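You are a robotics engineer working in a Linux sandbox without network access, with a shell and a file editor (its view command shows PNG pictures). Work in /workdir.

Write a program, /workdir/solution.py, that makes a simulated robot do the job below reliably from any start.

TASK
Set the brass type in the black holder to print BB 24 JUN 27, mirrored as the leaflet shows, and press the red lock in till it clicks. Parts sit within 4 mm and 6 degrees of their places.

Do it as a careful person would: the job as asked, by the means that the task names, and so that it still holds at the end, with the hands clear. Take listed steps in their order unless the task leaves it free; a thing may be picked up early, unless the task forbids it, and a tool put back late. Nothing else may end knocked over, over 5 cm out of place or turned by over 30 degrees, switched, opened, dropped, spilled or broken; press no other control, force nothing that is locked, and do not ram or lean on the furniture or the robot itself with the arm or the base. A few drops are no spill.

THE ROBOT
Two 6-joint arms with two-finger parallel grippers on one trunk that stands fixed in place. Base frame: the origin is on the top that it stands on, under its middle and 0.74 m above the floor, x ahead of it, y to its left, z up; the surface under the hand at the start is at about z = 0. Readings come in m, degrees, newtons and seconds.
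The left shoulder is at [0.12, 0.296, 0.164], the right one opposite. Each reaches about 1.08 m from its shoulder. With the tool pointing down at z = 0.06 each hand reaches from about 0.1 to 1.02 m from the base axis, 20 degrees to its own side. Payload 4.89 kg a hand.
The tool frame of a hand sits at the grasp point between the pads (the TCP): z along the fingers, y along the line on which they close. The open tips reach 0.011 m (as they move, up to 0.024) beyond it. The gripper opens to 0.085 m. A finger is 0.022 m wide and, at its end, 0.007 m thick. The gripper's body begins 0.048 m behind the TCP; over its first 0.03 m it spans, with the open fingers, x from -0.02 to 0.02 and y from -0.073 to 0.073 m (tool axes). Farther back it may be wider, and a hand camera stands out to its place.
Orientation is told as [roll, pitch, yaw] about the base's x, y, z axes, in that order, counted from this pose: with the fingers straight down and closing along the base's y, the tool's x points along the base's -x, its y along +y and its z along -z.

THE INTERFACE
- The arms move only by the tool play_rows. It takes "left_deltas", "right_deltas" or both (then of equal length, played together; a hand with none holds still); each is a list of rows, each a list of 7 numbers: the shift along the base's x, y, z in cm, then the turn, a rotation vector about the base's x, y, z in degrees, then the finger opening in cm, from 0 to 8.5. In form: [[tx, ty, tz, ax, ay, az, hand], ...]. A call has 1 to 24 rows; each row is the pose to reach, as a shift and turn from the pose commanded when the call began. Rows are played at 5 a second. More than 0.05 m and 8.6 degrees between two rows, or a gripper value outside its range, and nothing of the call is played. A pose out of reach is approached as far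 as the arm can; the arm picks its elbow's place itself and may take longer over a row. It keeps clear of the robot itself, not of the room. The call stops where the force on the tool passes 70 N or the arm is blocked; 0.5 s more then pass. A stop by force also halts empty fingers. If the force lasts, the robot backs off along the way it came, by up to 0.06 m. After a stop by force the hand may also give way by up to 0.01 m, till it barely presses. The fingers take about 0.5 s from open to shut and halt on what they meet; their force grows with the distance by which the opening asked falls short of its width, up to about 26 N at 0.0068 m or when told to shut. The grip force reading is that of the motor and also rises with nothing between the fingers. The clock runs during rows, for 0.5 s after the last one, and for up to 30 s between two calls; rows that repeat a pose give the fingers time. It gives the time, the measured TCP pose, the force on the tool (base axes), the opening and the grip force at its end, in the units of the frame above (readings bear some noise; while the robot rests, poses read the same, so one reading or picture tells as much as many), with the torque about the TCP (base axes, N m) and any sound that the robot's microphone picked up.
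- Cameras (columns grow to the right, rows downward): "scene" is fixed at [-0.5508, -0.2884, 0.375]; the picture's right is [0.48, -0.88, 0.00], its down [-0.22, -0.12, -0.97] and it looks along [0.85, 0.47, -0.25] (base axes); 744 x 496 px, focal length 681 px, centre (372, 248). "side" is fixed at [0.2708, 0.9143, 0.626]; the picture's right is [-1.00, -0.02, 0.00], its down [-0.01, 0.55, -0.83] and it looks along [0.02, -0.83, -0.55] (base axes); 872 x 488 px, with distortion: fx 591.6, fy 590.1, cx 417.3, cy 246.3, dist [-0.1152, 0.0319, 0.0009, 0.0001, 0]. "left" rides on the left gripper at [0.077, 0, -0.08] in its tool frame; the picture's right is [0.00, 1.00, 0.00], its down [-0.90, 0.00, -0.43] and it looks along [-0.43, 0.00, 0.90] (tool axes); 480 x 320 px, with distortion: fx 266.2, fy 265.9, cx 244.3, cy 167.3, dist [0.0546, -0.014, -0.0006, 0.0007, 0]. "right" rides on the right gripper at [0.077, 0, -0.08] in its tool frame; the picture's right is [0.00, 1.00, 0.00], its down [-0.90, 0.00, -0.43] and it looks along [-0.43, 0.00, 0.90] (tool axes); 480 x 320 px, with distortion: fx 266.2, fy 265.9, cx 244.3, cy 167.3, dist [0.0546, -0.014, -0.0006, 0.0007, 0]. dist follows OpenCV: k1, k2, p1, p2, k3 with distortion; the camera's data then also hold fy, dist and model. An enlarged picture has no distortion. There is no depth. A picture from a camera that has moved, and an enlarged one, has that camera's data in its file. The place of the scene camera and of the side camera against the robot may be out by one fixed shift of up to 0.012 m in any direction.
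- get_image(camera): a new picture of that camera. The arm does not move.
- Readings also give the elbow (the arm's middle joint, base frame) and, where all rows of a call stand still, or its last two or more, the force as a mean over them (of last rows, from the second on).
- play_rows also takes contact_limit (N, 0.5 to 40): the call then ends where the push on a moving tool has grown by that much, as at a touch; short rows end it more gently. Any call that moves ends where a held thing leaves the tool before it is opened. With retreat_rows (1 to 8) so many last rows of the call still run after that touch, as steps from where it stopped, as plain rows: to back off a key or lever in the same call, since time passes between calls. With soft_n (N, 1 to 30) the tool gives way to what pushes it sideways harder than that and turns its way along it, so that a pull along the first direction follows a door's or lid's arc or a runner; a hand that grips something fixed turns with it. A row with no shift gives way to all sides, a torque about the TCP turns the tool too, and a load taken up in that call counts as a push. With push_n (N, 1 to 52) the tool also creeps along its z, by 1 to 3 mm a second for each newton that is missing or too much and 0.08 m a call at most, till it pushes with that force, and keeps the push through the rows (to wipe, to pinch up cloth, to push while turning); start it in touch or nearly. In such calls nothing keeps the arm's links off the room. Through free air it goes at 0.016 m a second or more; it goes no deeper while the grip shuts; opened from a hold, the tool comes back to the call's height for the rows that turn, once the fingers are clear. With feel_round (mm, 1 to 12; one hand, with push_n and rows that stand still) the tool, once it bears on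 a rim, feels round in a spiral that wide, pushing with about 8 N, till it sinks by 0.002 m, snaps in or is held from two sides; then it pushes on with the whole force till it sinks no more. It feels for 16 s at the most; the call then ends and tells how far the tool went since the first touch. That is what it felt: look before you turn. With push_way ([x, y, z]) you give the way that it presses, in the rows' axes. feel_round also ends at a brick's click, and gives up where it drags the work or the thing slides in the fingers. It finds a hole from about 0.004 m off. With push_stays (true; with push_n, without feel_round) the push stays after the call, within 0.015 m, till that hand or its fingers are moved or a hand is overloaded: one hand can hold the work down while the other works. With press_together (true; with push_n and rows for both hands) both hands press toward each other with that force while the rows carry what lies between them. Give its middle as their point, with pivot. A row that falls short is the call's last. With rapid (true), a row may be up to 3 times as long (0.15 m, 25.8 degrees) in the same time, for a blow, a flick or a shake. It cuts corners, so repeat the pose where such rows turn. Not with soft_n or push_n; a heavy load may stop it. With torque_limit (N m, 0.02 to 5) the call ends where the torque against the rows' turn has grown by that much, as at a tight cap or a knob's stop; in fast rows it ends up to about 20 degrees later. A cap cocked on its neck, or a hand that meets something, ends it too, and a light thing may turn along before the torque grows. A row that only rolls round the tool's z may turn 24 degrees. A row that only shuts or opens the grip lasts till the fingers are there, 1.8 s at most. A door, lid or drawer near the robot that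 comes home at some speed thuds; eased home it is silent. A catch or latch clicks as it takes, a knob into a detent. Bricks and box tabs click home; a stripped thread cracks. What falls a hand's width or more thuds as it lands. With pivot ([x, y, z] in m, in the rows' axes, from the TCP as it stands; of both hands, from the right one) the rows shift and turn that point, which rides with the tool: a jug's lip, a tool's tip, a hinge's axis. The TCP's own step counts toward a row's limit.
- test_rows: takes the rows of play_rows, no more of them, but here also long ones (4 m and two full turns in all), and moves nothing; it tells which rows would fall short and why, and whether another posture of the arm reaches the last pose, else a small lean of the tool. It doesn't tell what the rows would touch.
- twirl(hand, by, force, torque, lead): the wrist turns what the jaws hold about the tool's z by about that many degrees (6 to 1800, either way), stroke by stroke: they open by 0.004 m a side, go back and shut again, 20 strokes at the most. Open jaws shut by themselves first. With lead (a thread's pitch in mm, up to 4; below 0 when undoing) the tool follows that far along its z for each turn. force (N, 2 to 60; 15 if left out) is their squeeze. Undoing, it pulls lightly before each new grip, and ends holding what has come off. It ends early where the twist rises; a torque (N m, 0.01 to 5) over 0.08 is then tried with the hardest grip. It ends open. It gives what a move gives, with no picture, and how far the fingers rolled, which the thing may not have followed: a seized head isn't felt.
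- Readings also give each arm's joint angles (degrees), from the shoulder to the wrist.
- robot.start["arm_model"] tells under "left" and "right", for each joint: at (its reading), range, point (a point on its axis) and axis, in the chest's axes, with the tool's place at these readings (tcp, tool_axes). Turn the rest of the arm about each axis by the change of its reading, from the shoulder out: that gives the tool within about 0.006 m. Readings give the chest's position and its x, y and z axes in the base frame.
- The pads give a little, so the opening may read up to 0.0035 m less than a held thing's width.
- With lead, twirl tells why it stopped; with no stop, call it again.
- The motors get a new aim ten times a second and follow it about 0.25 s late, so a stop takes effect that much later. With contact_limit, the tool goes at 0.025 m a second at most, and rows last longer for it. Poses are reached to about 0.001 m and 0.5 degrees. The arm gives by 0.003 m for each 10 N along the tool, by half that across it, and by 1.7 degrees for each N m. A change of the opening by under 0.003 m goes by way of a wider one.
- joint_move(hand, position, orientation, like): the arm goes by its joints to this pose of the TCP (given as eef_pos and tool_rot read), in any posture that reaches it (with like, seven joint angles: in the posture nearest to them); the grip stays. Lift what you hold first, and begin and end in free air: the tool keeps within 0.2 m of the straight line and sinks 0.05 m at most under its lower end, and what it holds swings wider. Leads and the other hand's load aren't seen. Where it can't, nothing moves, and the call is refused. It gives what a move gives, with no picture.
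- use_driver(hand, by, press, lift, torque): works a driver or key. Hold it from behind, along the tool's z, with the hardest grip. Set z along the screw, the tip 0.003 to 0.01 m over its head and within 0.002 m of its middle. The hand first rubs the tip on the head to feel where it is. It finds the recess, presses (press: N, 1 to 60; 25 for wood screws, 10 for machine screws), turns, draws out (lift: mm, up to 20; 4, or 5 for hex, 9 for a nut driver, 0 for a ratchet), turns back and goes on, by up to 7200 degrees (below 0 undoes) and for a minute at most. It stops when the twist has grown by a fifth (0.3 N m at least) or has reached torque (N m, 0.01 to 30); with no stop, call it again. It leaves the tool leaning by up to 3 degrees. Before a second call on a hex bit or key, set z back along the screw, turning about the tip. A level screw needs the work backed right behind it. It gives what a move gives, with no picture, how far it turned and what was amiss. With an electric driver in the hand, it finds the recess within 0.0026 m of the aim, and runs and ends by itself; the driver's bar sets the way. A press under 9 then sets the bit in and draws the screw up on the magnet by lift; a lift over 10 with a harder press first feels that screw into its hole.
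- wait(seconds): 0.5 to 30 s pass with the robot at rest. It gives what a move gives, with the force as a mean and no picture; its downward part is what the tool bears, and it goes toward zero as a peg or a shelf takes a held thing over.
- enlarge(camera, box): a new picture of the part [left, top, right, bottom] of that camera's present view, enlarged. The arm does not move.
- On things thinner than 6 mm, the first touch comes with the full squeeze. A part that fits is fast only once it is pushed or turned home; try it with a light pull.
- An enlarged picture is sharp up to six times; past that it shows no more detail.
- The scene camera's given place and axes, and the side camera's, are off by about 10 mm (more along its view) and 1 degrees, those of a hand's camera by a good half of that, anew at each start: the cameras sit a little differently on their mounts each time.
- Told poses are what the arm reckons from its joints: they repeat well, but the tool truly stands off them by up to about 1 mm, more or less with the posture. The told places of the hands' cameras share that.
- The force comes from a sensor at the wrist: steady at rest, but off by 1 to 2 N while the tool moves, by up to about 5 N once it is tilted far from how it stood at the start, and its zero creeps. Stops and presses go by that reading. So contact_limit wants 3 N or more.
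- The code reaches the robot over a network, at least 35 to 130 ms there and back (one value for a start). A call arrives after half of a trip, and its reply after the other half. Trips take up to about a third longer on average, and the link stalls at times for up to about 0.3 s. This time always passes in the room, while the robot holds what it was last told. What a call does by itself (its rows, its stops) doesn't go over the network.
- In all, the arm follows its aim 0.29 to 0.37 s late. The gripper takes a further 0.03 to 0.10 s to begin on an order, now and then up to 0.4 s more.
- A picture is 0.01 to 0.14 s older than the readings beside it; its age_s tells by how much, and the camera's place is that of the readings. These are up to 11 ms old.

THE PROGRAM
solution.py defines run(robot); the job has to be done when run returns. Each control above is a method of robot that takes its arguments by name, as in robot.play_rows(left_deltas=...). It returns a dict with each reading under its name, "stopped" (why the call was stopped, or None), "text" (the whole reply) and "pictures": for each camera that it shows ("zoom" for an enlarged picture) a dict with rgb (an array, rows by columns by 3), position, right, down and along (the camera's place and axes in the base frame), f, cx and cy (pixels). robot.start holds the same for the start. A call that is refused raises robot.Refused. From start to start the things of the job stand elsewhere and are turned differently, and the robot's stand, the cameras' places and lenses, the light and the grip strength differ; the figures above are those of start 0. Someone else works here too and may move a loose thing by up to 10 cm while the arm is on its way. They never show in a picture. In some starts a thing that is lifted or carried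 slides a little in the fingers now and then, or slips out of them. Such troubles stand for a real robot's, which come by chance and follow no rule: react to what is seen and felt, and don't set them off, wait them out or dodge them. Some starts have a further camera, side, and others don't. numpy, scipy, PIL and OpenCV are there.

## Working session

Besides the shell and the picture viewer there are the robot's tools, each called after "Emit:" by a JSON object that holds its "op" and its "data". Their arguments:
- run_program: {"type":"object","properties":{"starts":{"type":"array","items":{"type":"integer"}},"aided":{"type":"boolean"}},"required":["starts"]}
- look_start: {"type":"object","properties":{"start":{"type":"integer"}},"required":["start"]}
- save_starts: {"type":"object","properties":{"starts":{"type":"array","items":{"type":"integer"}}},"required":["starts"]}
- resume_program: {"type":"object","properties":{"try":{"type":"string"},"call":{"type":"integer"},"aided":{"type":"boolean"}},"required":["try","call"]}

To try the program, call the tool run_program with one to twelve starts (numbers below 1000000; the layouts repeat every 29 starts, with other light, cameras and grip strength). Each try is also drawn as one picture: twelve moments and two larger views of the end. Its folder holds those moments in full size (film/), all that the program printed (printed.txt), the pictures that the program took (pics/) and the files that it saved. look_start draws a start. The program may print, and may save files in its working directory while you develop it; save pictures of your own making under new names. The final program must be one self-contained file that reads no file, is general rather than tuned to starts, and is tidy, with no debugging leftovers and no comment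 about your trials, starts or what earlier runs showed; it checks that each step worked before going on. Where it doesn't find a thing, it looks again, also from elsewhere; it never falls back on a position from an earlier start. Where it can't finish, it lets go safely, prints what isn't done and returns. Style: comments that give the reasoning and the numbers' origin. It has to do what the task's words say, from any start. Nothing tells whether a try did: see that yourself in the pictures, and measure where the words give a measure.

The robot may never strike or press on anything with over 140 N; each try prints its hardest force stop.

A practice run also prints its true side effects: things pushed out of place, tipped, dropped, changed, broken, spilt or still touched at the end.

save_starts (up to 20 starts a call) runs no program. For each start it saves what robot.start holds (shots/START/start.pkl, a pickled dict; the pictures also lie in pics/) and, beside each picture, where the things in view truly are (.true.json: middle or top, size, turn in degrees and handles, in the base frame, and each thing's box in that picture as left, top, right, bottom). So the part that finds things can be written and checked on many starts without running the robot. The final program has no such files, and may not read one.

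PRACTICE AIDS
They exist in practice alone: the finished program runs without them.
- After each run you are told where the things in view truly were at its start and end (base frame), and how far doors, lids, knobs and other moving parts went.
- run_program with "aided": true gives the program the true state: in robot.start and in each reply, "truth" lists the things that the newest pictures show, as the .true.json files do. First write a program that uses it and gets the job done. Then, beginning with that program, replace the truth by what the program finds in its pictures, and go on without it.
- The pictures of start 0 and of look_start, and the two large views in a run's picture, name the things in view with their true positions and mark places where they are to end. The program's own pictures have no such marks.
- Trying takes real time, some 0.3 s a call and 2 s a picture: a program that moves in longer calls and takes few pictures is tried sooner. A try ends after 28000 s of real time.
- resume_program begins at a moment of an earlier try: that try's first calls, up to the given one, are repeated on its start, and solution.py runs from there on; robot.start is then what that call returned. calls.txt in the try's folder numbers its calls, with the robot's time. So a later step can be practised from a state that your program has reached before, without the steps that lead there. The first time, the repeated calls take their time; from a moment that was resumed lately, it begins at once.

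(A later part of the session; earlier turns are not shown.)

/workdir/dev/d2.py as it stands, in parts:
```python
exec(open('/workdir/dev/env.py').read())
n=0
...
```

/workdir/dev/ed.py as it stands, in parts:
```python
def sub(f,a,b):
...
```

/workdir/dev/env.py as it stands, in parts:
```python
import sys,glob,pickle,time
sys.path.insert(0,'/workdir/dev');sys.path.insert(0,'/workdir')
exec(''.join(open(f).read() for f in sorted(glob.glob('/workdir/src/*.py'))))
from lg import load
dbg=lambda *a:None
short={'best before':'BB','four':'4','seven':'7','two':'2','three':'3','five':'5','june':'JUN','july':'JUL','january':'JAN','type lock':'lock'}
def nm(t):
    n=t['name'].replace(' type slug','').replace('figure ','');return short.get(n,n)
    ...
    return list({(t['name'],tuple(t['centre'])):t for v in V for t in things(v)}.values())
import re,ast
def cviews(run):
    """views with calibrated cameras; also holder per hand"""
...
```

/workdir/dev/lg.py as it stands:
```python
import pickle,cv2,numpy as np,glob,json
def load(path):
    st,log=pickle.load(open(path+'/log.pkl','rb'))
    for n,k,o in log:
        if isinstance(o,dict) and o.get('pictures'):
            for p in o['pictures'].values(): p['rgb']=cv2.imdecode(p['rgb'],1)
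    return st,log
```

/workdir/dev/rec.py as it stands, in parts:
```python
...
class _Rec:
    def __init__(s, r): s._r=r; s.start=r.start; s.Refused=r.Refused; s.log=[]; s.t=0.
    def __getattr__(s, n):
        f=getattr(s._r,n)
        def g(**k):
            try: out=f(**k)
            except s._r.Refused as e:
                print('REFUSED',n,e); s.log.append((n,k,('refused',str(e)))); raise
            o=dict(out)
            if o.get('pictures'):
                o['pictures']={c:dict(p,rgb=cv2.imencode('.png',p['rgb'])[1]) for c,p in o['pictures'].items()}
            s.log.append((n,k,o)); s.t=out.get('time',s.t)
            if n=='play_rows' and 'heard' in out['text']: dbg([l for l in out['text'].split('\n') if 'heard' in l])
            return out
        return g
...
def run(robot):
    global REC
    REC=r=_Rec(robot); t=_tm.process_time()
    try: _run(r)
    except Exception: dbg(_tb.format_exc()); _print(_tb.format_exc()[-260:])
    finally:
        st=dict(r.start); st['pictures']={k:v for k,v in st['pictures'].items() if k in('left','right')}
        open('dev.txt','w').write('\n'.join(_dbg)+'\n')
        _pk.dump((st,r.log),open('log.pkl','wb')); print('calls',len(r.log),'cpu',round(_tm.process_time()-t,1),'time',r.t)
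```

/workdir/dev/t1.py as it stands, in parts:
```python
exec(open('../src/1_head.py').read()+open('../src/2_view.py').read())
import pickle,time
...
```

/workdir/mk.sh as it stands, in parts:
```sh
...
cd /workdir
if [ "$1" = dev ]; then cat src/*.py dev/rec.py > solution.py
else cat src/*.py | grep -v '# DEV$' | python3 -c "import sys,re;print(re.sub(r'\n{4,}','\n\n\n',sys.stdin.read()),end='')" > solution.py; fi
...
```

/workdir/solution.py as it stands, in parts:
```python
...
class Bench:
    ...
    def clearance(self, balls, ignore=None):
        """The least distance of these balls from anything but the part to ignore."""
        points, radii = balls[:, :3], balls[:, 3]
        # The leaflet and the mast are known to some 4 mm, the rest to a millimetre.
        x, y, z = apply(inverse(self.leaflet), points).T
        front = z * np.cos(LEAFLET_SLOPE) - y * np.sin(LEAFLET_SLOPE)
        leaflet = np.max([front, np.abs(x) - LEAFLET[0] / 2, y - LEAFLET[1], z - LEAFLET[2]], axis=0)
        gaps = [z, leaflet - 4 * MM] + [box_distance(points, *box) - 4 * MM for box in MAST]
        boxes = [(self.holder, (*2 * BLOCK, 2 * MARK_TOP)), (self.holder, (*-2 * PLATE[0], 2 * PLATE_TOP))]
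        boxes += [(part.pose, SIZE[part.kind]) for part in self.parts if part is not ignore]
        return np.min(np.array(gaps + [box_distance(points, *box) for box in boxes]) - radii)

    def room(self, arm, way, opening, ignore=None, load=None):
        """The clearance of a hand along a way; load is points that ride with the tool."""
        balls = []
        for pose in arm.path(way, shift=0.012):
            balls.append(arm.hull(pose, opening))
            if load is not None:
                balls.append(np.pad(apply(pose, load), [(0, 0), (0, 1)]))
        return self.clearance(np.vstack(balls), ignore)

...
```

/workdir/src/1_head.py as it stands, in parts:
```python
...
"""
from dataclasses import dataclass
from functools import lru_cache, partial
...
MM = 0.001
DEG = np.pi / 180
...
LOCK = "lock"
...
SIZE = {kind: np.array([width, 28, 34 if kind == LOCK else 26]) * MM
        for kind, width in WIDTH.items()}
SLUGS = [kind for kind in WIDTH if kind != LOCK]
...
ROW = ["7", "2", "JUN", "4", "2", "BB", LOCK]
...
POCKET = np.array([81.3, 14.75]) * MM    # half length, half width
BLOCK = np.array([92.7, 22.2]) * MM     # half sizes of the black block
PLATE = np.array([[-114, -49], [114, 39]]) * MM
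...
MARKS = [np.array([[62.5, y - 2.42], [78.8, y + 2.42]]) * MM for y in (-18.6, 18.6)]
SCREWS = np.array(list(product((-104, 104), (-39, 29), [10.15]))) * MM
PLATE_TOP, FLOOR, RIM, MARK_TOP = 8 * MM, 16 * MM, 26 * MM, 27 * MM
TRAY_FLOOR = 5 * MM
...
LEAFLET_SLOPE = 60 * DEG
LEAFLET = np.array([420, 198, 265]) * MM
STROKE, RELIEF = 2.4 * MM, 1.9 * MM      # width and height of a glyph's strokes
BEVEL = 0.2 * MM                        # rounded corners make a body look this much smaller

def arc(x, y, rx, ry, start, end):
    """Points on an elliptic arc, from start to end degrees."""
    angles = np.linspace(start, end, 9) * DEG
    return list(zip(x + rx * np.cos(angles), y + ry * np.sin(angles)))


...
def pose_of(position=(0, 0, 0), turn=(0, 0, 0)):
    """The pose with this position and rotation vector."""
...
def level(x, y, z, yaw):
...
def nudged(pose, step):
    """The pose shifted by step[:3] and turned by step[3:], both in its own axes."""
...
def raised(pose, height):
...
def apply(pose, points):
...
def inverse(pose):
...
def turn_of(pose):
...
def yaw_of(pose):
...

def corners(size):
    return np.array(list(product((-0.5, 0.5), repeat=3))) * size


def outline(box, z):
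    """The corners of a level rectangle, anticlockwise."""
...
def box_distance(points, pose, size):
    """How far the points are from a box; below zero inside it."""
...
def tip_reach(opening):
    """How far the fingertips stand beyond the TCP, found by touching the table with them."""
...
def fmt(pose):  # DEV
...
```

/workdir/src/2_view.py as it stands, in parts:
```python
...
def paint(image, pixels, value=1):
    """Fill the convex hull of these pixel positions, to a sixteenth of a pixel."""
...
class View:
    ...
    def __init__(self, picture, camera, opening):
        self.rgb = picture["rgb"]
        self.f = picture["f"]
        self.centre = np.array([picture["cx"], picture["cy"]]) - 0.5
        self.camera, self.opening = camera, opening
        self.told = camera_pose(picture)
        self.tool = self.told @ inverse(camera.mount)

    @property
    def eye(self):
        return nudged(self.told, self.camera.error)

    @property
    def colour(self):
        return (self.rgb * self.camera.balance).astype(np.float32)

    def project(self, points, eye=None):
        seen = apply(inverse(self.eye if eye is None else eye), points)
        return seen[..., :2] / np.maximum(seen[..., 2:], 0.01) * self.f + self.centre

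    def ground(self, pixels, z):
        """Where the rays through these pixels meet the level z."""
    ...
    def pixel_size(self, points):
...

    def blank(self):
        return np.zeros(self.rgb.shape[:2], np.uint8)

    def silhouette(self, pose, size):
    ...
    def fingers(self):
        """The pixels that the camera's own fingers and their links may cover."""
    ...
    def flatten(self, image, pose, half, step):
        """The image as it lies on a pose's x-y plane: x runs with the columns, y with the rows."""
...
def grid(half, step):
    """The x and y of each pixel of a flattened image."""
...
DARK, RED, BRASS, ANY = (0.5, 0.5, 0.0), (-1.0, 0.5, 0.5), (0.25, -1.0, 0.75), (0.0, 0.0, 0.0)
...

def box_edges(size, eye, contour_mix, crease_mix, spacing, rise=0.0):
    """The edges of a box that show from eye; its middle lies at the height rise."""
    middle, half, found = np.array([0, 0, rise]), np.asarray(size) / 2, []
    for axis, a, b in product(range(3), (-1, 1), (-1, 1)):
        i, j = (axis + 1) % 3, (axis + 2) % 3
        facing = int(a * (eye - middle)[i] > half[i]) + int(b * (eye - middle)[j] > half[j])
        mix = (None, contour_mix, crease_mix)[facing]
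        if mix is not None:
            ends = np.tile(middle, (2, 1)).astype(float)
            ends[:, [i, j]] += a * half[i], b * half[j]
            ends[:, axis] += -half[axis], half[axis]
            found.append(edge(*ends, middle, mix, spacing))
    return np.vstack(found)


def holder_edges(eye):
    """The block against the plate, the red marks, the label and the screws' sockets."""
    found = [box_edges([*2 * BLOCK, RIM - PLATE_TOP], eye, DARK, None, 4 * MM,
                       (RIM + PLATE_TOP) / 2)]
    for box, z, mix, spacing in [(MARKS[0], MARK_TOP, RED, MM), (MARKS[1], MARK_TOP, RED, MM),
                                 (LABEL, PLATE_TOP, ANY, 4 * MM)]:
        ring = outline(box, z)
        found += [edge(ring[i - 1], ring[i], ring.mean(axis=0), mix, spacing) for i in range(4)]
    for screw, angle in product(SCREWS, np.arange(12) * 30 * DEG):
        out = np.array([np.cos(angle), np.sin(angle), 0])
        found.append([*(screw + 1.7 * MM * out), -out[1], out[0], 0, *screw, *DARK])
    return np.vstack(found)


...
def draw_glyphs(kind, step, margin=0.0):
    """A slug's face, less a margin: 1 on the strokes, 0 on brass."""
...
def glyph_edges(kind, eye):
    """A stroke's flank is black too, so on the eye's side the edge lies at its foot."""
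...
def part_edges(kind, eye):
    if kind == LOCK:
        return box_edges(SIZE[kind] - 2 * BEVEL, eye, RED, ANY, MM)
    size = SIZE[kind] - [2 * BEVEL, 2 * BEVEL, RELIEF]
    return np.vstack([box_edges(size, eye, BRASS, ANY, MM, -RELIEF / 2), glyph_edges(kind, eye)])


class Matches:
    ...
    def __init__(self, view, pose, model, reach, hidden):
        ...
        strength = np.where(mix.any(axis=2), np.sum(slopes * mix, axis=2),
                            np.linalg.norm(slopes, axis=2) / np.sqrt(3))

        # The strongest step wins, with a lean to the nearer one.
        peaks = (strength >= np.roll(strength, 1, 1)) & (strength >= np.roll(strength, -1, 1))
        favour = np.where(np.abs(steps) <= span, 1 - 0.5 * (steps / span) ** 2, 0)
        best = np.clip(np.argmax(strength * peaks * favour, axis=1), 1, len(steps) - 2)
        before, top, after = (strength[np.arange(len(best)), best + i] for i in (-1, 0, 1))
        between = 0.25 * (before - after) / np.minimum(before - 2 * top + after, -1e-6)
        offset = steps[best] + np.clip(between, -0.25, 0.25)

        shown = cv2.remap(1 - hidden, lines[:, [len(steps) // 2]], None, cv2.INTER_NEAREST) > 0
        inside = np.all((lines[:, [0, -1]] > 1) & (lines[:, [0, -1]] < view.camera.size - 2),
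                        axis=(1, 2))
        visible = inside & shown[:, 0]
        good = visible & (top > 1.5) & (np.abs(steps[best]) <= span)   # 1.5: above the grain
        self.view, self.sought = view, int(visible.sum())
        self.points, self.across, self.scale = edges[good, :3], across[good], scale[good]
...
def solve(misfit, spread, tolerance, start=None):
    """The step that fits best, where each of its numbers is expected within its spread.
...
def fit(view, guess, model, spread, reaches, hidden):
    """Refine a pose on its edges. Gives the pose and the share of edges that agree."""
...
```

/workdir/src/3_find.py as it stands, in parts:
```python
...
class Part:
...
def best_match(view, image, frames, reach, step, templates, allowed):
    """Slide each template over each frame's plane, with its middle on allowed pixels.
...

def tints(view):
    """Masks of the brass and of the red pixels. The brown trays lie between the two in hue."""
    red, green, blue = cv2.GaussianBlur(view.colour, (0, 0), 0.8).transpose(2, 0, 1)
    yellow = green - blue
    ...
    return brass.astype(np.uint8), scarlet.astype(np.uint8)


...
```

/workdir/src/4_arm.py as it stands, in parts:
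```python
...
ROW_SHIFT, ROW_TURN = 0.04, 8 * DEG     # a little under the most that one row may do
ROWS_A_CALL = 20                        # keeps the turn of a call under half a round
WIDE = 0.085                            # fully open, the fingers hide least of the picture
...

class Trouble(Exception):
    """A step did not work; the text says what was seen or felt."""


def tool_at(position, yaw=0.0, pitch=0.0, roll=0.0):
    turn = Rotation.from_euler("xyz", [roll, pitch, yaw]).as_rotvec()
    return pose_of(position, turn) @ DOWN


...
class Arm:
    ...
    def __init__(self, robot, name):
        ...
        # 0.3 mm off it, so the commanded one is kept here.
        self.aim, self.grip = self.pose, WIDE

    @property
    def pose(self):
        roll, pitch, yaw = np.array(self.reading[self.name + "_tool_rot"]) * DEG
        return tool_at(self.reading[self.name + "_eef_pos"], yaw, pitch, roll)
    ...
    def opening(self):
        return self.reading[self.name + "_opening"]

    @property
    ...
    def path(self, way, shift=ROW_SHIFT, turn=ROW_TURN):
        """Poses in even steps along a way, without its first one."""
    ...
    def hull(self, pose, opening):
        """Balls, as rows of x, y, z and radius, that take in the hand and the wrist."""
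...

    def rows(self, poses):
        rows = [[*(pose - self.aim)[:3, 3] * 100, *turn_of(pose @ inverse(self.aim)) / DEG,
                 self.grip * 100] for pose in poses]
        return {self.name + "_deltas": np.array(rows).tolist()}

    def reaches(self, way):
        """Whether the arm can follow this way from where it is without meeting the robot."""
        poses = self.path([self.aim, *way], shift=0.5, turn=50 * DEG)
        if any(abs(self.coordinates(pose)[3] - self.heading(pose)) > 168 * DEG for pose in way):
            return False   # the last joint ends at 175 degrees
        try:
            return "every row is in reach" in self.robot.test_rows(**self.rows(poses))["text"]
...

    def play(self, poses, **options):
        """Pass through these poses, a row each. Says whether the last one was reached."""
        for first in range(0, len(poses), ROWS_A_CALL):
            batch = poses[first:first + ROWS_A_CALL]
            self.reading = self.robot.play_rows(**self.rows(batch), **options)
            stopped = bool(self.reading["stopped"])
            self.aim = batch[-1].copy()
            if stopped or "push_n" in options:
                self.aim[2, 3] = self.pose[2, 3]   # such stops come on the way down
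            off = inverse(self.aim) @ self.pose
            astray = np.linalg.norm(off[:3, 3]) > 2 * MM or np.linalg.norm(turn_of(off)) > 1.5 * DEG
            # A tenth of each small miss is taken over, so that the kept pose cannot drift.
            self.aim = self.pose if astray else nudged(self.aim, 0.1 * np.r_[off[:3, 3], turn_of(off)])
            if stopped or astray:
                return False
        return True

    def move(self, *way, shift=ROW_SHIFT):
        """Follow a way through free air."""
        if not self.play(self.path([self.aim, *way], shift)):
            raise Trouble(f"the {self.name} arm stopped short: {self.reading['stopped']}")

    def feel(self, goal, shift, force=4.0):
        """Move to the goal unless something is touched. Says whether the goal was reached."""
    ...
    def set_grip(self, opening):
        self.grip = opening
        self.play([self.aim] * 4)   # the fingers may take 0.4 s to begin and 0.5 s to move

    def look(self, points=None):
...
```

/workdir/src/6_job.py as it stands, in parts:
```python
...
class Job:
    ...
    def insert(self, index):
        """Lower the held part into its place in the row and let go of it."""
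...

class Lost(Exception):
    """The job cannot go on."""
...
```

```bash
cd /workdir && python3 dev/calls.py runs/015_start2 298 308 260 | cut -c1-300; python3 dev/calls.py runs/015_start6 186 188 260 | cut -c1-300;python3 dev/calls.py runs/015_start6 93 94 | cut -c1-250; python3 dev/calls.py runs/015_start4 116 117 | cut -c1-250; grep -n "slipped\|pick 2" runs/015_start4/dev.txt; tail -22 runs/015_start2/dev.txt | head -5 | cut -c1-150; python3 dev/calls.py runs/015_start2 473 478 | cut -c1-250
```

```text
298 play l 4 [0.0, 0.0, 0.0, 0.0, 0.0, -0.0, 0.0] {} -> [0.2645, 0.1202, 0.0379] [-0.1, 0.1, -150.3] 0.0281 [0.2, 0.0, 0.9] t 223.6  
299 play l 3 [0.0, 0.0, 5.8, -0.0, -0.0, 0.0, 0.0] {} -> [0.2644, 0.1205, 0.095] [-0.2, 0.1, -150.3] 0.0281 [-0.1, 0.0, -0.7] t 224.9  
300 test_rows left hand would fall short: row 4, 5 (row 4: joint 6 at its end (1 is at the shoulder); short by 0.005 m and 109.0 degrees; another posture of the arm reaches the last pose)
301 test_rows left hand would fall short: row 5, 6, 7 (row 5: joint 6 at its end (1 is at the shoulder); short by 0.002 m and 111.0 degrees; another posture of the arm reaches the last pose)
302 test_rows left hand would fall short: row 4, 5, 6 (row 4: joint 6 at its end (1 is at the shoulder); short by 0.005 m and 110.0 degrees; another posture of the arm reaches the last pose)
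303 test_rows left hand would fall short: row 5, 6, 7 (row 5: joint 6 at its end (1 is at the shoulder); short by 0.005 m and 109.0 degrees; another posture of the arm reaches the last pose)
304 test_rows left hand would fall short: row 6, 7, 8, 9 (row 6: joint 6 at its end (1 is at the shoulder); short by 0.002 m and 111.0 degrees; another posture of the arm reaches the last pose)
305 test_rows left hand would fall short: row 5, 6, 7, 8 (row 5: joint 6 at its end (1 is at the shoulder); short by 0.005 m and 110.0 degrees; another posture of the arm reaches the last pose)
306 test_rows left hand would fall short: row 5, 6, 7 (row 5: joint 6 at its end (1 is at the shoulder); short by 0.005 m and 109.0 degrees; another posture of the arm reaches the last pose)
307 test_rows left hand would fall short: row 6, 7, 8, 9 (row 6: joint 6 at its end (1 is at the shoulder); short by 0.002 m and 111.0 degrees; another posture of the arm reaches the last pose)
308 test_rows left hand would fall short: row 5, 6, 7, 8 (row 5: joint 6 at its end (1 is at the shoulder); short by 0.005 m and 110.0 degrees; another posture of the arm reaches the last pose)
186 play r 3 [0.0, 0.0, 5.8, -0.0, -0.0, -0.0, 0.0] {} -> [0.188, 0.0862, 0.0953] [0.3, 0.0, 142.1] 0.0281 [-0.1, 0.7, -1.3] t 199.1  
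187 test_rows right hand would fall short: row 4, 5 (row 4: joint 6 at its end (1 is at the shoulder); short by 0.018 m and 102.0 degrees; another posture of the arm reaches the last pose)
188 test_rows right hand would fall short: row 5, 6, 7 (row 5: joint 6 at its end (1 is at the shoulder); short by 0.001 m and 109.0 degrees; another posture of the arm reaches the last pose)
93 play l 4 [0.0, 0.0, 0.0, 0.0, -0.0, 0.0, 0.0] {} -> [0.5385, 0.0792, 0.0373] [0.3, 0.2, -114.2] 0.0281 [-0.7, 0.1, 1.0] t 83.3  
94 play l 3 [0.0, 0.0, 5.8, -0.0, -0.0, -0.0, 0.0] {} -> [0.5388, 0.0789, 0.0952] [0.4, 0.2, -114.2] 0.0 [0.3, 0.3, 0.3] t 84.6  
116 play l 4 [0.0, 0.0, 0.0, 0.0, 0.0, -0.0, 0.0] {} -> [0.0938, -0.0445, 0.0343] [-0.6, 29.5, -6.4] 0.0163 [0.4, -0.2, 0.6] t 111.1  
117 play l 3 [0.0, 0.0, 6.1, 0.0, -0.0, -0.0, 0.0] {} -> [0.0937, -0.0444, 0.0951] [-0.7, 29.5, -6.4] 0.0 [0.2, -0.3, -0.9] t 112.5  
29:[110] pick 2 left ([0.0, 11.85, 21.02], [-23.51, 23.51, 87.75]) 3
32:[117] Trying again: 2 slipped out of the fingers.
33:[120] pick 2 left plain 3
  File "solution.py", line 1404, in run
    try: _run(r)
         ~~~~^^^
  File "solution.py", line 1375, in run
    Job(robot).do()
473 enlarge right [140.0, 158.0, 339.0, 291.0]
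474 play r 1 [0.0, 0.0, 0.0, 0.0, -0.0, 0.0, 0.0] {} -> [0.3257, 0.0271, 0.0952] [0.1, 0.0, 89.7] 0.0281 [-0.8, -0.4, -0.3] t 421.6  
475 test_rows every row is in reach
476 play r 4 [-6.6, 5.2, -0.0, -0.0, -0.0, 0.1, 0.0] {} -> [0.26, 0.0792, 0.0949] [0.1, 0.0, 89.7] 0.0281 [-1.2, -0.7, -0.2] t 423.3  
477 play r 11 [0.0, -0.0, -4.2, -0.0, -0.0, 0.0, 0.0] {'contact_limit': 4.0} -> [0.2599, 0.0786, 0.061] [0.1, 0.0, 89.7] 0.0 [-0.8, -0.4, 0.0] t 426.0 stopped in row 11 (right hand): the held thing left the tool; the comm 
478 play r 20 [0.0, 0.0, -1.9, -0.0, -0.0, 0.0, 0.0] {'contact_limit': 4.0} -> [0.2598, 0.0788, 0.0576] [0.1, 0.0, 89.7] 0.0 [-0.7, 0.4, 0.5] t 428.2 stopped in row 8 (right hand): the force on the tool changed by as muc 
```

```bash
cd /workdir && python3 - <<'E'
import sys;sys.path.insert(0,'dev')
from ed import sub
sub('src/1_head.py','''def arc(x, y''','''def body_size(kind):
    """The size of what has a part's colour: all of it but a slug's black strokes."""
    return SIZE[kind] - [2 * BEVEL, 2 * BEVEL, 2 * BEVEL if kind == LOCK else RELIEF]


def body_middle(kind):
    return np.array([0, 0, 0 if kind == LOCK else -RELIEF / 2])


def arc(x, y''')
sub('src/1_head.py','''def corners(size):''','''def between(a, b):
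    """How far two poses are from each other, and the angle between them."""
    off = inverse(a) @ b
    return np.linalg.norm(off[:3, 3]), np.linalg.norm(turn_of(off))


# The turns that bring each face of a part down, the upright one first.
FACES = [pose_of(turn=np.array(turn) * DEG) for turn in
         [(0, 0, 0), (90, 0, 0), (0, 90, 0), (-90, 0, 0), (0, -90, 0), (180, 0, 0)]]


def resting_face(pose):
    return max(FACES, key=lambda face: face[2, :3] @ pose[2, :3])


def is_upright(pose):
    return resting_face(pose) is FACES[0]


def corners(size):''')
sub('src/2_view.py','''    if kind == LOCK:
        return box_edges(SIZE[kind] - 2 * BEVEL, eye, RED, ANY, MM)
    size = SIZE[kind] - [2 * BEVEL, 2 * BEVEL, RELIEF]
    return np.vstack([box_edges(size, eye, BRASS, ANY, MM, -RELIEF / 2), glyph_edges(kind, eye)])
''','''    body = box_edges(body_size(kind), body_middle(kind), eye, RED if kind == LOCK else BRASS, ANY, MM)
    return body if kind == LOCK else np.vstack([body, glyph_edges(kind, eye)])
''')
sub('src/2_view.py','''def box_edges(size, eye, contour_mix, crease_mix, spacing, rise=0.0):
    """The edges of a box that show from eye; its middle lies at the height rise."""
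    middle, half, found = np.array([0, 0, rise]), np.asarray(size) / 2, []
''','''def box_edges(size, middle, eye, contour_mix, crease_mix, spacing):
    """The edges of a box that show from eye."""
    half, found = np.asarray(size) / 2, []
''')
sub('src/2_view.py','''    found = [box_edges([*2 * BLOCK, RIM - PLATE_TOP], eye, DARK, None, 4 * MM,
                       (RIM + PLATE_TOP) / 2)]
''','''    middle = np.array([0, 0, (RIM + PLATE_TOP) / 2])
    found = [box_edges([*2 * BLOCK, RIM - PLATE_TOP], middle, eye, DARK, None, 4 * MM)]
''')
sub('src/2_view.py',"between = 0.25","fraction = 0.25");sub('src/2_view.py',"np.clip(between,","np.clip(fraction,")
sub('src/2_view.py','''    def blank(self):''','''    def sight(self, point):
        """The direction from a point to the camera."""
        way = self.eye[:3, 3] - point
        return way / np.linalg.norm(way)

    def blank(self):''')
s=open('src/3_find.py').read()
s=s[:s.index('def tints(view):')]+'''def tint(view, kind):
    """A mask of what has this part's colour. The brown trays lie between red and brass in hue."""
    red, green, blue = cv2.GaussianBlur(view.colour, (0, 0), 0.8).transpose(2, 0, 1)
    yellow, ruddy = green - blue, red - green
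    if kind == LOCK:   # its sides mirror the table, and pale to a fifth of their redness
        mask = (ruddy > 0.15 * red + 5) & (yellow < 0.28 * ruddy)
    else:
        mask = (yellow > 0.11 * green + 6) & (yellow > 1.3 * ruddy) & (red > 0.9 * green)
    return mask.astype(np.uint8)


def bare_table(view):
    """A mask of what is light and grey."""
    light, colour = view.light, view.colour
    grey = np.abs(colour[..., 0] - colour[..., 2]) < 0.15 * light
    return (grey & (light > 0.5 * np.percentile(light, 75))).astype(np.uint8)


def widened(view, mask, margin):
    """The mask grown by about this much on the table."""
    pixels = margin * view.f / view.eye[2, 3]
    return (cv2.distanceTransform(1 - mask, cv2.DIST_L2, 3) <= max(pixels, 1)).astype(np.uint8)


def blobs(view, mask, least=100 * MM ** 2):
    """The mask's patches, largest first: each as its outline on the table and its own mask.

    The least area is under a quarter of the smallest face of a part.
    """
    rings = cv2.findContours(widened(view, mask, MM), cv2.RETR_EXTERNAL, cv2.CHAIN_APPROX_SIMPLE)[0]
    found = []
    for ring in sorted(rings, key=cv2.contourArea, reverse=True):
        blob = paint(view.blank(), ring[:, 0])
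        points = view.ground(cv2.convexHull(ring)[:, 0], 0.02)
        if np.count_nonzero(blob & mask) * view.pixel_size(points).mean() ** 2 >= least:
            found.append((points, blob))
    return found


GLYPH_LEVEL = pose_of((0, 0, 13 * MM - RELIEF / 2))   # in a slug: halfway up its strokes


def match_glyph(view, kinds, poses, reach, allowed):
    """The slug that fits best when slid about from these poses: its score, kind and pose."""
    step = 0.6 * MM
    templates = {kind: -cv2.GaussianBlur(draw_glyphs(kind, step, MM), (0, 0), 1) for kind in kinds}
    image = cv2.GaussianBlur(view.light, (0, 0), 0.4 * step / view.pixel_size(poses[0][:3, 3]))
    frames = [pose @ GLYPH_LEVEL for pose in poses]
    score, kind, frame = best_match(view, image, frames, reach, step, templates, allowed)
    return score, kind, kind and frame @ inverse(GLYPH_LEVEL)


def ribs(view, pose):
    """How much the lock's top repeats itself, as its four ribs do at 6 mm: 1 at the most."""
    step = 0.1 * MM
    top = view.flatten(np.log(view.colour[..., 0] + 10), pose @ pose_of((0, 0, SIZE[LOCK][2] / 2)),
                       (6 * MM, 12 * MM), step)
    profile = ndimage.gaussian_laplace(np.median(top, axis=1), 2.5)   # brings out thin lines
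    periods = np.corrcoef(profile[:-1].reshape(4, -1)[:, 8:-8])
    return np.nan_to_num(periods[np.triu_indices(4, 1)].mean())


def fit_part(view, kind, guess, spread, hidden):
    """Refine a part's pose. Gives it and the share of its edges that agree."""
    return fit(view, guess, partial(part_edges, kind), spread,
               [2 * MM, 1.4 * MM, 0.8 * MM, 0.6 * MM], hidden)


def lying(pose):
    """The spread of a part that lies still: it may shift, but turn only about the vertical."""
    return np.r_[[4 * MM] * 3, 0.3 * DEG + 5 * DEG * pose[2, :3] ** 2]


def fit_outlines(views, masks, kind, starts, tilt):
    """Fit a part's body to its patches of colour in some views, from each of these poses.

    Compares how far both reach in each of 24 directions. Gives misses and poses, best first.
    """
    directions = np.array([(np.cos(a), np.sin(a)) for a in np.arange(0, 360, 15) * DEG]).T
    body = corners(body_size(kind)) + body_middle(kind)
    extents = [(np.argwhere(mask)[:, ::-1] @ directions).max(axis=0) for mask in masks]
    eyes, scales = [view.eye for view in views], [view.pixel_size(starts[0][:3, 3]) for view in views]

    def misfit(start, step):
        points = apply(nudged(start, step), body)
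        return np.concatenate([((view.project(points, eye) @ directions).max(axis=0) - extent) * scale
                               for view, eye, extent, scale in zip(views, eyes, extents, scales)])

    fits = []
    for start in starts:
        up, step = start[2, :3] ** 2, None
        spread = np.r_[0.02 * (1 - up) + (3 * MM + 0.05 * tilt) * up, tilt + 30 * DEG * up]
        for tolerance in (5 * MM, 0.6 * MM):
            step = solve(partial(misfit, start), spread, tolerance, step)
        # Something may hide a corner, but no colour may lie outside the body.
        miss = misfit(start, step)
        fits.append((np.where(miss > 0, np.minimum(miss, 2 * MM), -miss).mean(), nudged(start, step)))
    return sorted(fits, key=lambda result: result[0])


def patch_at(view, kind, spot, hidden):
    """The mask of the patch of this part's colour that lies at the spot, or None."""
    mask = tint(view, kind) & (1 - hidden)
    mask = cv2.morphologyEx(mask, cv2.MORPH_OPEN, np.ones((3, 3), np.uint8))   # without glints
    near = [(np.linalg.norm((points.mean(axis=0) - spot)[:2]), blob & mask)
            for points, blob in blobs(view, mask)]
    distance, patch = min(near, key=lambda item: item[0], default=(np.inf, None))
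    return patch if distance < 0.04 else None


def find_slugs(view, hidden, floor):
    """The upright slugs in an enlarged view; floor gives the level under a point."""
    found, mask = [], tint(view, SLUGS[0]) & (1 - hidden)
    while patches := blobs(view, mask):
        points, explained = patches[0]
        middle, reach = points.mean(axis=0), min(np.ptp(points, axis=0).max() / 2 + 0.01, 0.06)
        poses = [level(*middle[:2], floor(middle) + 13 * MM, yaw) for yaw in np.arange(0, 360, 6) * DEG]
        score, kind, pose = match_glyph(view, SLUGS, poses, reach,
                                        widened(view, explained, 4 * MM) & (1 - hidden))
        if score > 0.72:   # the right glyph scores about 0.9, the likest wrong one up to 0.7
            pose, agreement = fit_part(view, kind, pose, lying(pose), hidden)
            cover = widened(view, view.silhouette(pose, SIZE[kind]), 2 * MM)
            if agreement > 0.45 and (cover & explained & mask).any():
                found.append(Part(kind, pose))
                explained = cover
        mask &= 1 - explained
    return found


def find_lock(view, spot, hidden, floor):
    """The lock, if it stands on end at the spot; else None."""
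    patch = patch_at(view, LOCK, spot, hidden)
    if patch is None:
        return None
    middle = view.ground(np.argwhere(patch).mean(axis=0)[::-1], floor(spot) + SIZE[LOCK][2] / 2)
    starts = [level(*middle, yaw) for yaw in np.arange(0, 180, 30) * DEG]
    miss, pose = fit_outlines([view], [patch], LOCK, starts, 0.3 * DEG)[0]
    pose, agreement = fit_part(view, LOCK, pose, lying(pose), hidden)
    dbg("  lock", round(miss / MM, 2), round(agreement, 2))  # DEV
    return Part(LOCK, pose) if miss < MM and agreement > 0.5 else None


def find_fallen(views, hidden, kind, spot):
    """A part that lies at the spot on any face, or leans, from views all round it.

    Gives by how much its outline misses and the part; or None.
    """
    seen = [(view, patch) for view, mask in zip(views, hidden)
            if (patch := patch_at(view, kind, spot, mask)) is not None]
    if len(seen) < 2:
        return None
    views, patches = zip(*seen)
    starts = [level(*spot, yaw) @ face for face in FACES[:3] for yaw in np.arange(0, 180, 45) * DEG]
    fits = fit_outlines(views, patches, kind, starts, 20 * DEG)
    dbg("  fallen", kind, len(views), [round(miss / MM, 2) for miss, _ in fits])  # DEV
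    least = fits[0][0]
    if least > 1.2 * MM:
        return None
    # The outline is the same after a half turn about any axis of the body.
    middle = pose_of(body_middle(kind))
    flips = [middle @ pose_of(turn=turn) @ inverse(middle) for turn in np.pi * np.eye(4, 3)]
    poses = [pose @ flip for miss, pose in fits if miss < least + 0.2 * MM for flip in flips]

    def facing(view, pose):
        return view.sight(pose[:3, 3]) @ pose[:3, 2]

    def evidence(view, pose):
        if facing(view, pose) < 0.35:
            return 0.0
        if kind == LOCK:
            return ribs(view, pose)
        return match_glyph(view, [kind], [pose], 2 * MM, 1 - view.blank())[0]

    # The top is where the glyph or the ribs show; failing that, where no view could see it.
    scores = [max(evidence(view, pose) for view in views) for pose in poses]
    dbg("  evidence", np.round(scores[:8], 2).tolist(), round(max(scores), 2))  # DEV
    if max(scores) > 0.55:
        pose = poses[np.argmax(scores)]
    else:
        pose = min(poses, key=lambda pose: max(facing(view, pose) for view in views))
    # What seems to lean by under 6 degrees lies flat.
    flat = level(*pose[:3, 3], yaw_of(pose @ inverse(resting_face(pose)))) @ resting_face(pose)
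    return least, Part(kind, flat if between(flat, pose)[1] < 6 * DEG else pose)


def slide_onto_colour(view, kind, guess, reach):
    """The guess, shifted on its level to where it covers most of its colour; and that share."""
    span = int(reach / view.pixel_size(guess[:3, 3]))
    shape = view.silhouette(guess, SIZE[kind]).astype(np.float32)
    covered = cv2.matchTemplate(np.pad(tint(view, kind), span).astype(np.float32), shape, cv2.TM_CCORR)
    _, most, _, at = cv2.minMaxLoc(covered)
    middle = view.ground(view.project(guess[:3, 3]) + at - span, guess[2, 3])
    return pose_of(middle - guess[:3, 3]) @ guess, most / max(shape.sum(), 1)


def refind(view, kind, guess, spread, reach):
    """A part's pose near the guess, or None where the view doesn't show it there."""
    REC.note("refind", kind, guess, spread, reach)  # DEV
    if kind != LOCK and is_upright(guess):
        poses = [guess @ level(0, 0, 0, turn * spread[5]) for turn in (0, -1, 1)]
        score, found, pose = match_glyph(view, SLUGS, poses, reach, 1 - view.blank())
    else:
        (pose, score), found = slide_onto_colour(view, kind, guess, reach), kind
    if score < 0.6 or found != kind:
        dbg("  refind", kind, "score", round(score, 2), found)  # DEV
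        return None
    pose, agreement = fit_part(view, kind, pose, spread, view.blank())
    dbg("  refind", kind, round(score, 2), round(agreement, 2), fmt(inverse(guess) @ pose))  # DEV
    return pose if agreement > 0.5 else None
'''
open('src/3_find.py','w').write(s)

# ---- arm
sub('src/4_arm.py','''class Trouble(Exception):
    """A step did not work; the text says what was seen or felt."""

''','''class Trouble(Exception):
    """A step did not work and may be tried again; the text says what was seen or felt."""


class Lost(Exception):
    """The job cannot go on."""

''')
sub('src/4_arm.py','''        self.aim, self.grip = self.pose, WIDE
''','''        self.aim, self.grip = self.pose, WIDE
        self.load = None      # what the hand holds: a Part with its pose in tool axes
        self.holder = None    # the holder's pose; the two arms differ on it by a millimetre or two
        self.heard_click = False
''')
sub('src/4_arm.py','''        return self.reading[self.name + "_opening"]
''','''        return round(self.reading[self.name + "_opening"], 3)
''')
s=open('src/4_arm.py').read()
a,b=s.index('    def rows(self'),s.index('    def reaches(')
s=s[:a]+'''    def rows(self, poses):
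        rows, last = [], np.zeros(3)
        for pose in poses:
            # Past half a round, the turn has to be told the long way.
            short = turn_of(pose @ inverse(self.aim))
            long = short * (1 - 2 * np.pi / max(np.linalg.norm(short), 1e-9))
            last = min(short, long, key=lambda turn: np.linalg.norm(turn - last))
            rows.append([*(pose - self.aim)[:3, 3] * 100, *last / DEG, self.grip * 100])
        return {self.name + "_deltas": np.array(rows).tolist()}

'''+s[b:]
a,b=s.index('    def play(self'),s.index('    def move(')
s=s[:a]+'''    def play(self, poses, **options):
        """Pass through these poses, a row each. Says whether the last one was reached."""
        for first in range(0, len(poses), ROWS_A_CALL):
            batch = poses[first:first + ROWS_A_CALL]
            self.reading = self.robot.play_rows(**self.rows(batch), **options)
            self.heard_click |= bool(re.search(r"heard.*(snap|click)", self.reading["text"]))
            stopped = bool(self.reading["stopped"])
            way, self.aim = (batch[-1] - self.aim)[:3, 3], batch[-1].copy()
            if stopped and way.any():   # the commanded pose is then as far along as the tool got
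                self.aim[:3, 3] += way * (way @ (self.pose - self.aim)[:3, 3]) / (way @ way)
            shift, turn = between(self.aim, self.pose)
            astray = shift > 2 * MM or turn > 1.5 * DEG
            # A tenth of each small miss is taken over, so that the kept pose cannot drift.
            off = inverse(self.aim) @ self.pose
            self.aim = self.pose if astray else nudged(self.aim, 0.1 * np.r_[off[:3, 3], turn_of(off)])
            if self.load and self.opening < 10 * MM:
                kind, self.load = self.load.kind, None
                raise Slipped(kind)
            if stopped or astray:
                return False
        return True

'''+s[b:]
s=s.replace('''class Lost(Exception):''','''class Slipped(Trouble):
    def __init__(self, kind):
        super().__init__(f"{kind} slipped out of the fingers")
        self.kind = kind


class Lost(Exception):''')
s=s.replace('''    def move(self, *way, shift=ROW_SHIFT):
        """Follow a way through free air."""
        if not self.play(self.path([self.aim, *way], shift)):''','''    def move(self, *way):
        """Follow a way through free air; more gently with a part in the hand."""
        if not self.play(self.path([self.aim, *way], 0.025 if self.load else ROW_SHIFT)):''')
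s=s.replace('''        self.grip = opening
        self.play([self.aim] * 4)   # the fingers may take 0.4 s to begin and 0.5 s to move
''','''        if opening != self.grip:
            self.grip = opening
            self.play([self.aim] * 4)   # the fingers may take 0.4 s to begin and 0.5 s to move
''')
s=s.replace('''    @property
    def force(self):
        return np.array(self.reading[self.name + "_wrist_force"])

''','''    @property  # DEV
    def force(self):  # DEV
        return np.array(self.reading[self.name + "_wrist_force"])  # DEV
  # DEV
''')
open('src/4_arm.py','w').write(s)
sub('src/1_head.py','from dataclasses','import re\nfrom dataclasses')
sub('dev/rec.py',"    def __getattr__(s, n):","    def note(s,*a): s.notes.append((len(s.log),)+a)\n    def __getattr__(s, n):")
sub('dev/rec.py',"s.log=[];","s.log=[]; s.notes=[];")
sub('dev/rec.py',"        _pk.dump(","        _pk.dump(r.notes,open('notes.pkl','wb'))\n        _pk.dump(")
sub('dev/env.py',"dbg=lambda *a:None","dbg=lambda *a:None\nclass REC:\n    note=lambda *a:None")
E
cat > src/5_bench.py <<'E'


# ---------------------------------------------------------------------------------------
# What is known of the table, and ways over it
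# ---------------------------------------------------------------------------------------

CARRY = 0.095   # TCP height at which a held part clears the slugs in the holder by 1 cm
HIGH = 0.34     # TCP height at which the fingers clear the leaflet by 5 cm

# The robot's camera mast with its foot and bracket. The robot's own checks leave the
# hand cameras out, so it is kept clear of here.
MAST = [(pose_of((0, 0, 0.043)), (0.092, 0.092, 0.086)),
        (pose_of((-0.026, 0, 0.095)), (0.19, 0.056, 0.022)),
        (pose_of((-0.06, 0, 0.45)), (0.16, 0.04, 0.7))]

# A map of the table before the robot: its middle, half sizes and cell size.
MAP = level(0.32, 0, 0, 0), (0.22, 0.36), 5 * MM


def above(tool, height=CARRY):
    return raised(tool, max(0, height - tool[2, 3]))


def face_down(tool):
    """The most upright way to set a part down from this grip, leaning 50 degrees at most."""
    return next(face for face in FACES if (face @ tool)[2, 2] < -np.cos(51 * DEG))


def rolls_needed(face):
    """The quarter turns that stand a part up from this face."""
    return round(1 - face[2, 2])


@dataclass
class Grip:
    tool: np.ndarray   # in the part's frame
    width: float
    lean: float
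    regrips: int       # how often the part has to be put down before it can go into the pocket

    @property
    def opening(self):
        return round(self.width + 9 * MM, 3)   # parts may stand as little as 16 mm apart


def grips(part):
    """All the ways to take a part as it lies.

    Leaning grips reach parts near the robot. A part that is taken with a lean of 45
    degrees and put down with the opposite lean has been rolled onto its next face.
    """
    face = resting_face(part.pose)
    size = np.abs(face[:3, :3]) @ SIZE[part.kind]
    for lean, quarter in product(np.array([0, 15, -15, 30, -30, 45, -45, 60, -60]) * DEG, range(4)):
        length, width = size[quarter % 2], size[1 - quarter % 2]
        # The tips go 12.5 mm deep, which keeps them above the rims of the pocket and of the
        # trays. Their lower corner stays 3.5 mm off the ground, also after a roll.
        up = max(size[2] - 12.5 * MM, (3.5 + 11 * abs(np.sin(lean))) * MM) - size[2] / 2
        aside = max(length - 12.5 * MM, (3.5 + 11 * np.cos(lean)) * MM) - length / 2
        aside *= np.sign(lean) * (abs(lean) > 40 * DEG)
        # The pocket needs a grip from straight above and across the 28 mm, in which the
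        # 22 mm wide fingers do not overlap the part that was set before.
        plain = face is FACES[0] and lean == 0 and quarter % 2 == 0
        along = max(0, 11.5 * MM - size[0] / 2) * plain
        tool = (inverse(face) @ level(along, 0, up, quarter * 90 * DEG) @ tool_at((aside, 0, 0), 0, lean)
                @ pose_of((0, 0, -tip_reach(width))))
        yield Grip(tool, width, abs(lean), 0 if plain else 1 + rolls_needed(face_down(tool)))


class Bench:
    """The things on the table, as last seen."""

    def __init__(self):
        self.holder = self.leaflet = None
        self.loose, self.placed = [], []   # placed: the row so far
        self.bare = np.zeros(grid(*MAP[1:]).shape[:2], np.uint8)

    @property
    def parts(self):
        return self.loose + self.placed

    @property
    def missing(self):
        """The kinds of which the row needs more than are known."""
        known = [part.kind for part in self.parts]
        return [kind for kind in SIZE if known.count(kind) < ROW.count(kind)]

    def note(self, part):
        """Take in a sighting. It replaces what stood there, or the oldest of its kind."""
        self.loose = [other for other in self.loose if between(other.pose, part.pose)[0] > 12 * MM]
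        self.loose.append(part)
        alike = [other for other in self.parts if other.kind == part.kind]
        if len(alike) > max(1, ROW.count(part.kind)):
            self.loose.remove(alike[0])

    def in_holder(self, point):
        """A point's place along the holder, or None if it is not over the black block."""
        local = apply(inverse(self.holder), point)
        return local[0] if np.all(np.abs(local[:2]) < BLOCK) else None

    def floor(self, point):
        """The level under a point: the pocket's floor, else between table and tray floor."""
        return TRAY_FLOOR / 2 if self.in_holder(point) is None else FLOOR

    def hidden(self, view, parts):
        """The pixels that the fingers, the leaflet or these parts take up."""
        width, depth, height = LEAFLET
        section = [(0, 0), (height / np.tan(LEAFLET_SLOPE), height), (depth, 0)]
        leaflet = [(x, y, z) for x in (-width / 2, width / 2) for y, z in section]
        mask = paint(view.fingers(), view.project(apply(self.leaflet, leaflet)))
        for part in parts:
            mask |= view.silhouette(part.pose, SIZE[part.kind] + 3 * MM)
        return mask

    def explained(self, view, parts):
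        """The hidden pixels and those of the holder's red marks."""
        mask = self.hidden(view, parts)
        for mark in MARKS:
            ring = outline(mark + [[-2 * MM], [2 * MM]], MARK_TOP)
            paint(mask, view.project(apply(self.holder, ring)))
        return mask

    def clearance(self, balls, ignore=None):
        """The least distance of these balls from anything but the part to ignore."""
        points, radii = balls[:, :3], balls[:, 3]
        # The leaflet and the mast are known to some 4 mm, the rest to a millimetre.
        x, y, z = apply(inverse(self.leaflet), points).T
        front = z * np.cos(LEAFLET_SLOPE) - y * np.sin(LEAFLET_SLOPE)
        leaflet = np.max([front, np.abs(x) - LEAFLET[0] / 2, y - LEAFLET[1], z - LEAFLET[2]], axis=0)
        gaps = [z, leaflet - 4 * MM] + [box_distance(points, *box) - 4 * MM for box in MAST]
        block = box_distance(points, self.holder, (*2 * BLOCK, 2 * MARK_TOP))
        pocket = box_distance(points, raised(self.holder, FLOOR + 0.1), (*2 * POCKET, 0.2))
        plate = self.holder @ pose_of((*PLATE.mean(axis=0), 0))
        gaps += [np.maximum(block, -pocket),
                 box_distance(points, plate, (*np.ptp(PLATE, axis=0), 2 * SCREWS[0, 2]))]
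        gaps += [box_distance(points, part.pose, SIZE[part.kind])
                 for part in self.parts if part is not ignore]
        return np.min(np.array(gaps) - radii)

    def room(self, arm, way, opening, ignore=None, load=None):
        """The clearance of a hand along a way, with its load if that is given."""
        balls = []
        for pose in arm.path(way, shift=0.012):
            balls.append(arm.hull(pose, opening))
            if load is not None:
                balls.append(np.pad(apply(pose @ load.pose, corners(SIZE[load.kind])), [(0, 0), (0, 1)]))
        return self.clearance(np.vstack(balls), ignore)

    def route(self, arm, goal, then=()):
        """The lowest clear way to the goal, from which the arm can go on as told; or None.

        It leads straight there, or turns the hand over the holder, where there is most room.
        """
        def room(way):
            return self.room(arm, way, arm.grip or arm.opening, load=arm.load)

        margin = min(2 * MM, room([above(arm.aim)]) - 0.2 * MM)   # a tight spot may be left
        if room([goal]) < margin:
            return None
        for height in (CARRY, 0.2, HIGH):
            up, down = above(arm.aim, height), above(goal, height)
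            middle = [pose_of((*(self.holder - pose)[:2, 3], 0)) @ pose for pose in (up, down)]
            for way in ([up, down, goal], [up, *middle, down, goal], [up, middle[1], down, goal]):
                if room(way) > margin and arm.reaches([*way, *then]):
                    return way
        return None

    def free_spots(self, near):
        """Places on the bare table with room for a part and the fingers, the best first."""
        middle, half, step = MAP
        points = apply(middle, np.pad(grid(half, step), [(0, 0), (0, 0), (0, 1)]))[::4, ::4]
        bare = cv2.distanceTransform(np.pad(self.bare, 1), cv2.DIST_L2, 3)[1:-1, 1:-1] * step
        room = 0.034   # the longest slug needs 26 mm round its middle
        spots = [point for point in points[bare[::4, ::4] > room]
                 if self.clearance(np.array([[*point[:2], 0.012, 0]]), table=False) > room]
        # Near the holder both arms reach straight down.
        return sorted(spots, key=lambda point: np.linalg.norm(point[:2] - self.holder[:2, 3])
                      + 0.3 * np.linalg.norm(point[:2] - near[:2, 3]))
E
python3 - <<'E'
import sys;sys.path.insert(0,'/workdir/dev')
from ed import sub
sub('src/5_bench.py','''        """The least distance of these balls from anything but the part to ignore."""''','''        """The least distance of these balls from what stands on the table, but for one part."""''')
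sub('src/5_bench.py',"gaps = [z, leaflet - 4 * MM]","gaps = [leaflet - 4 * MM]")
sub('src/5_bench.py',"0.012, 0]]), table=False)","0, 0]]))")
sub('src/5_bench.py',"        return self.clearance(np.vstack(balls), ignore)","        balls = np.vstack(balls)\n        return min(self.clearance(balls, ignore), np.min(balls[:, 2] - balls[:, 3]))")
E
```

```text
(no output)
```

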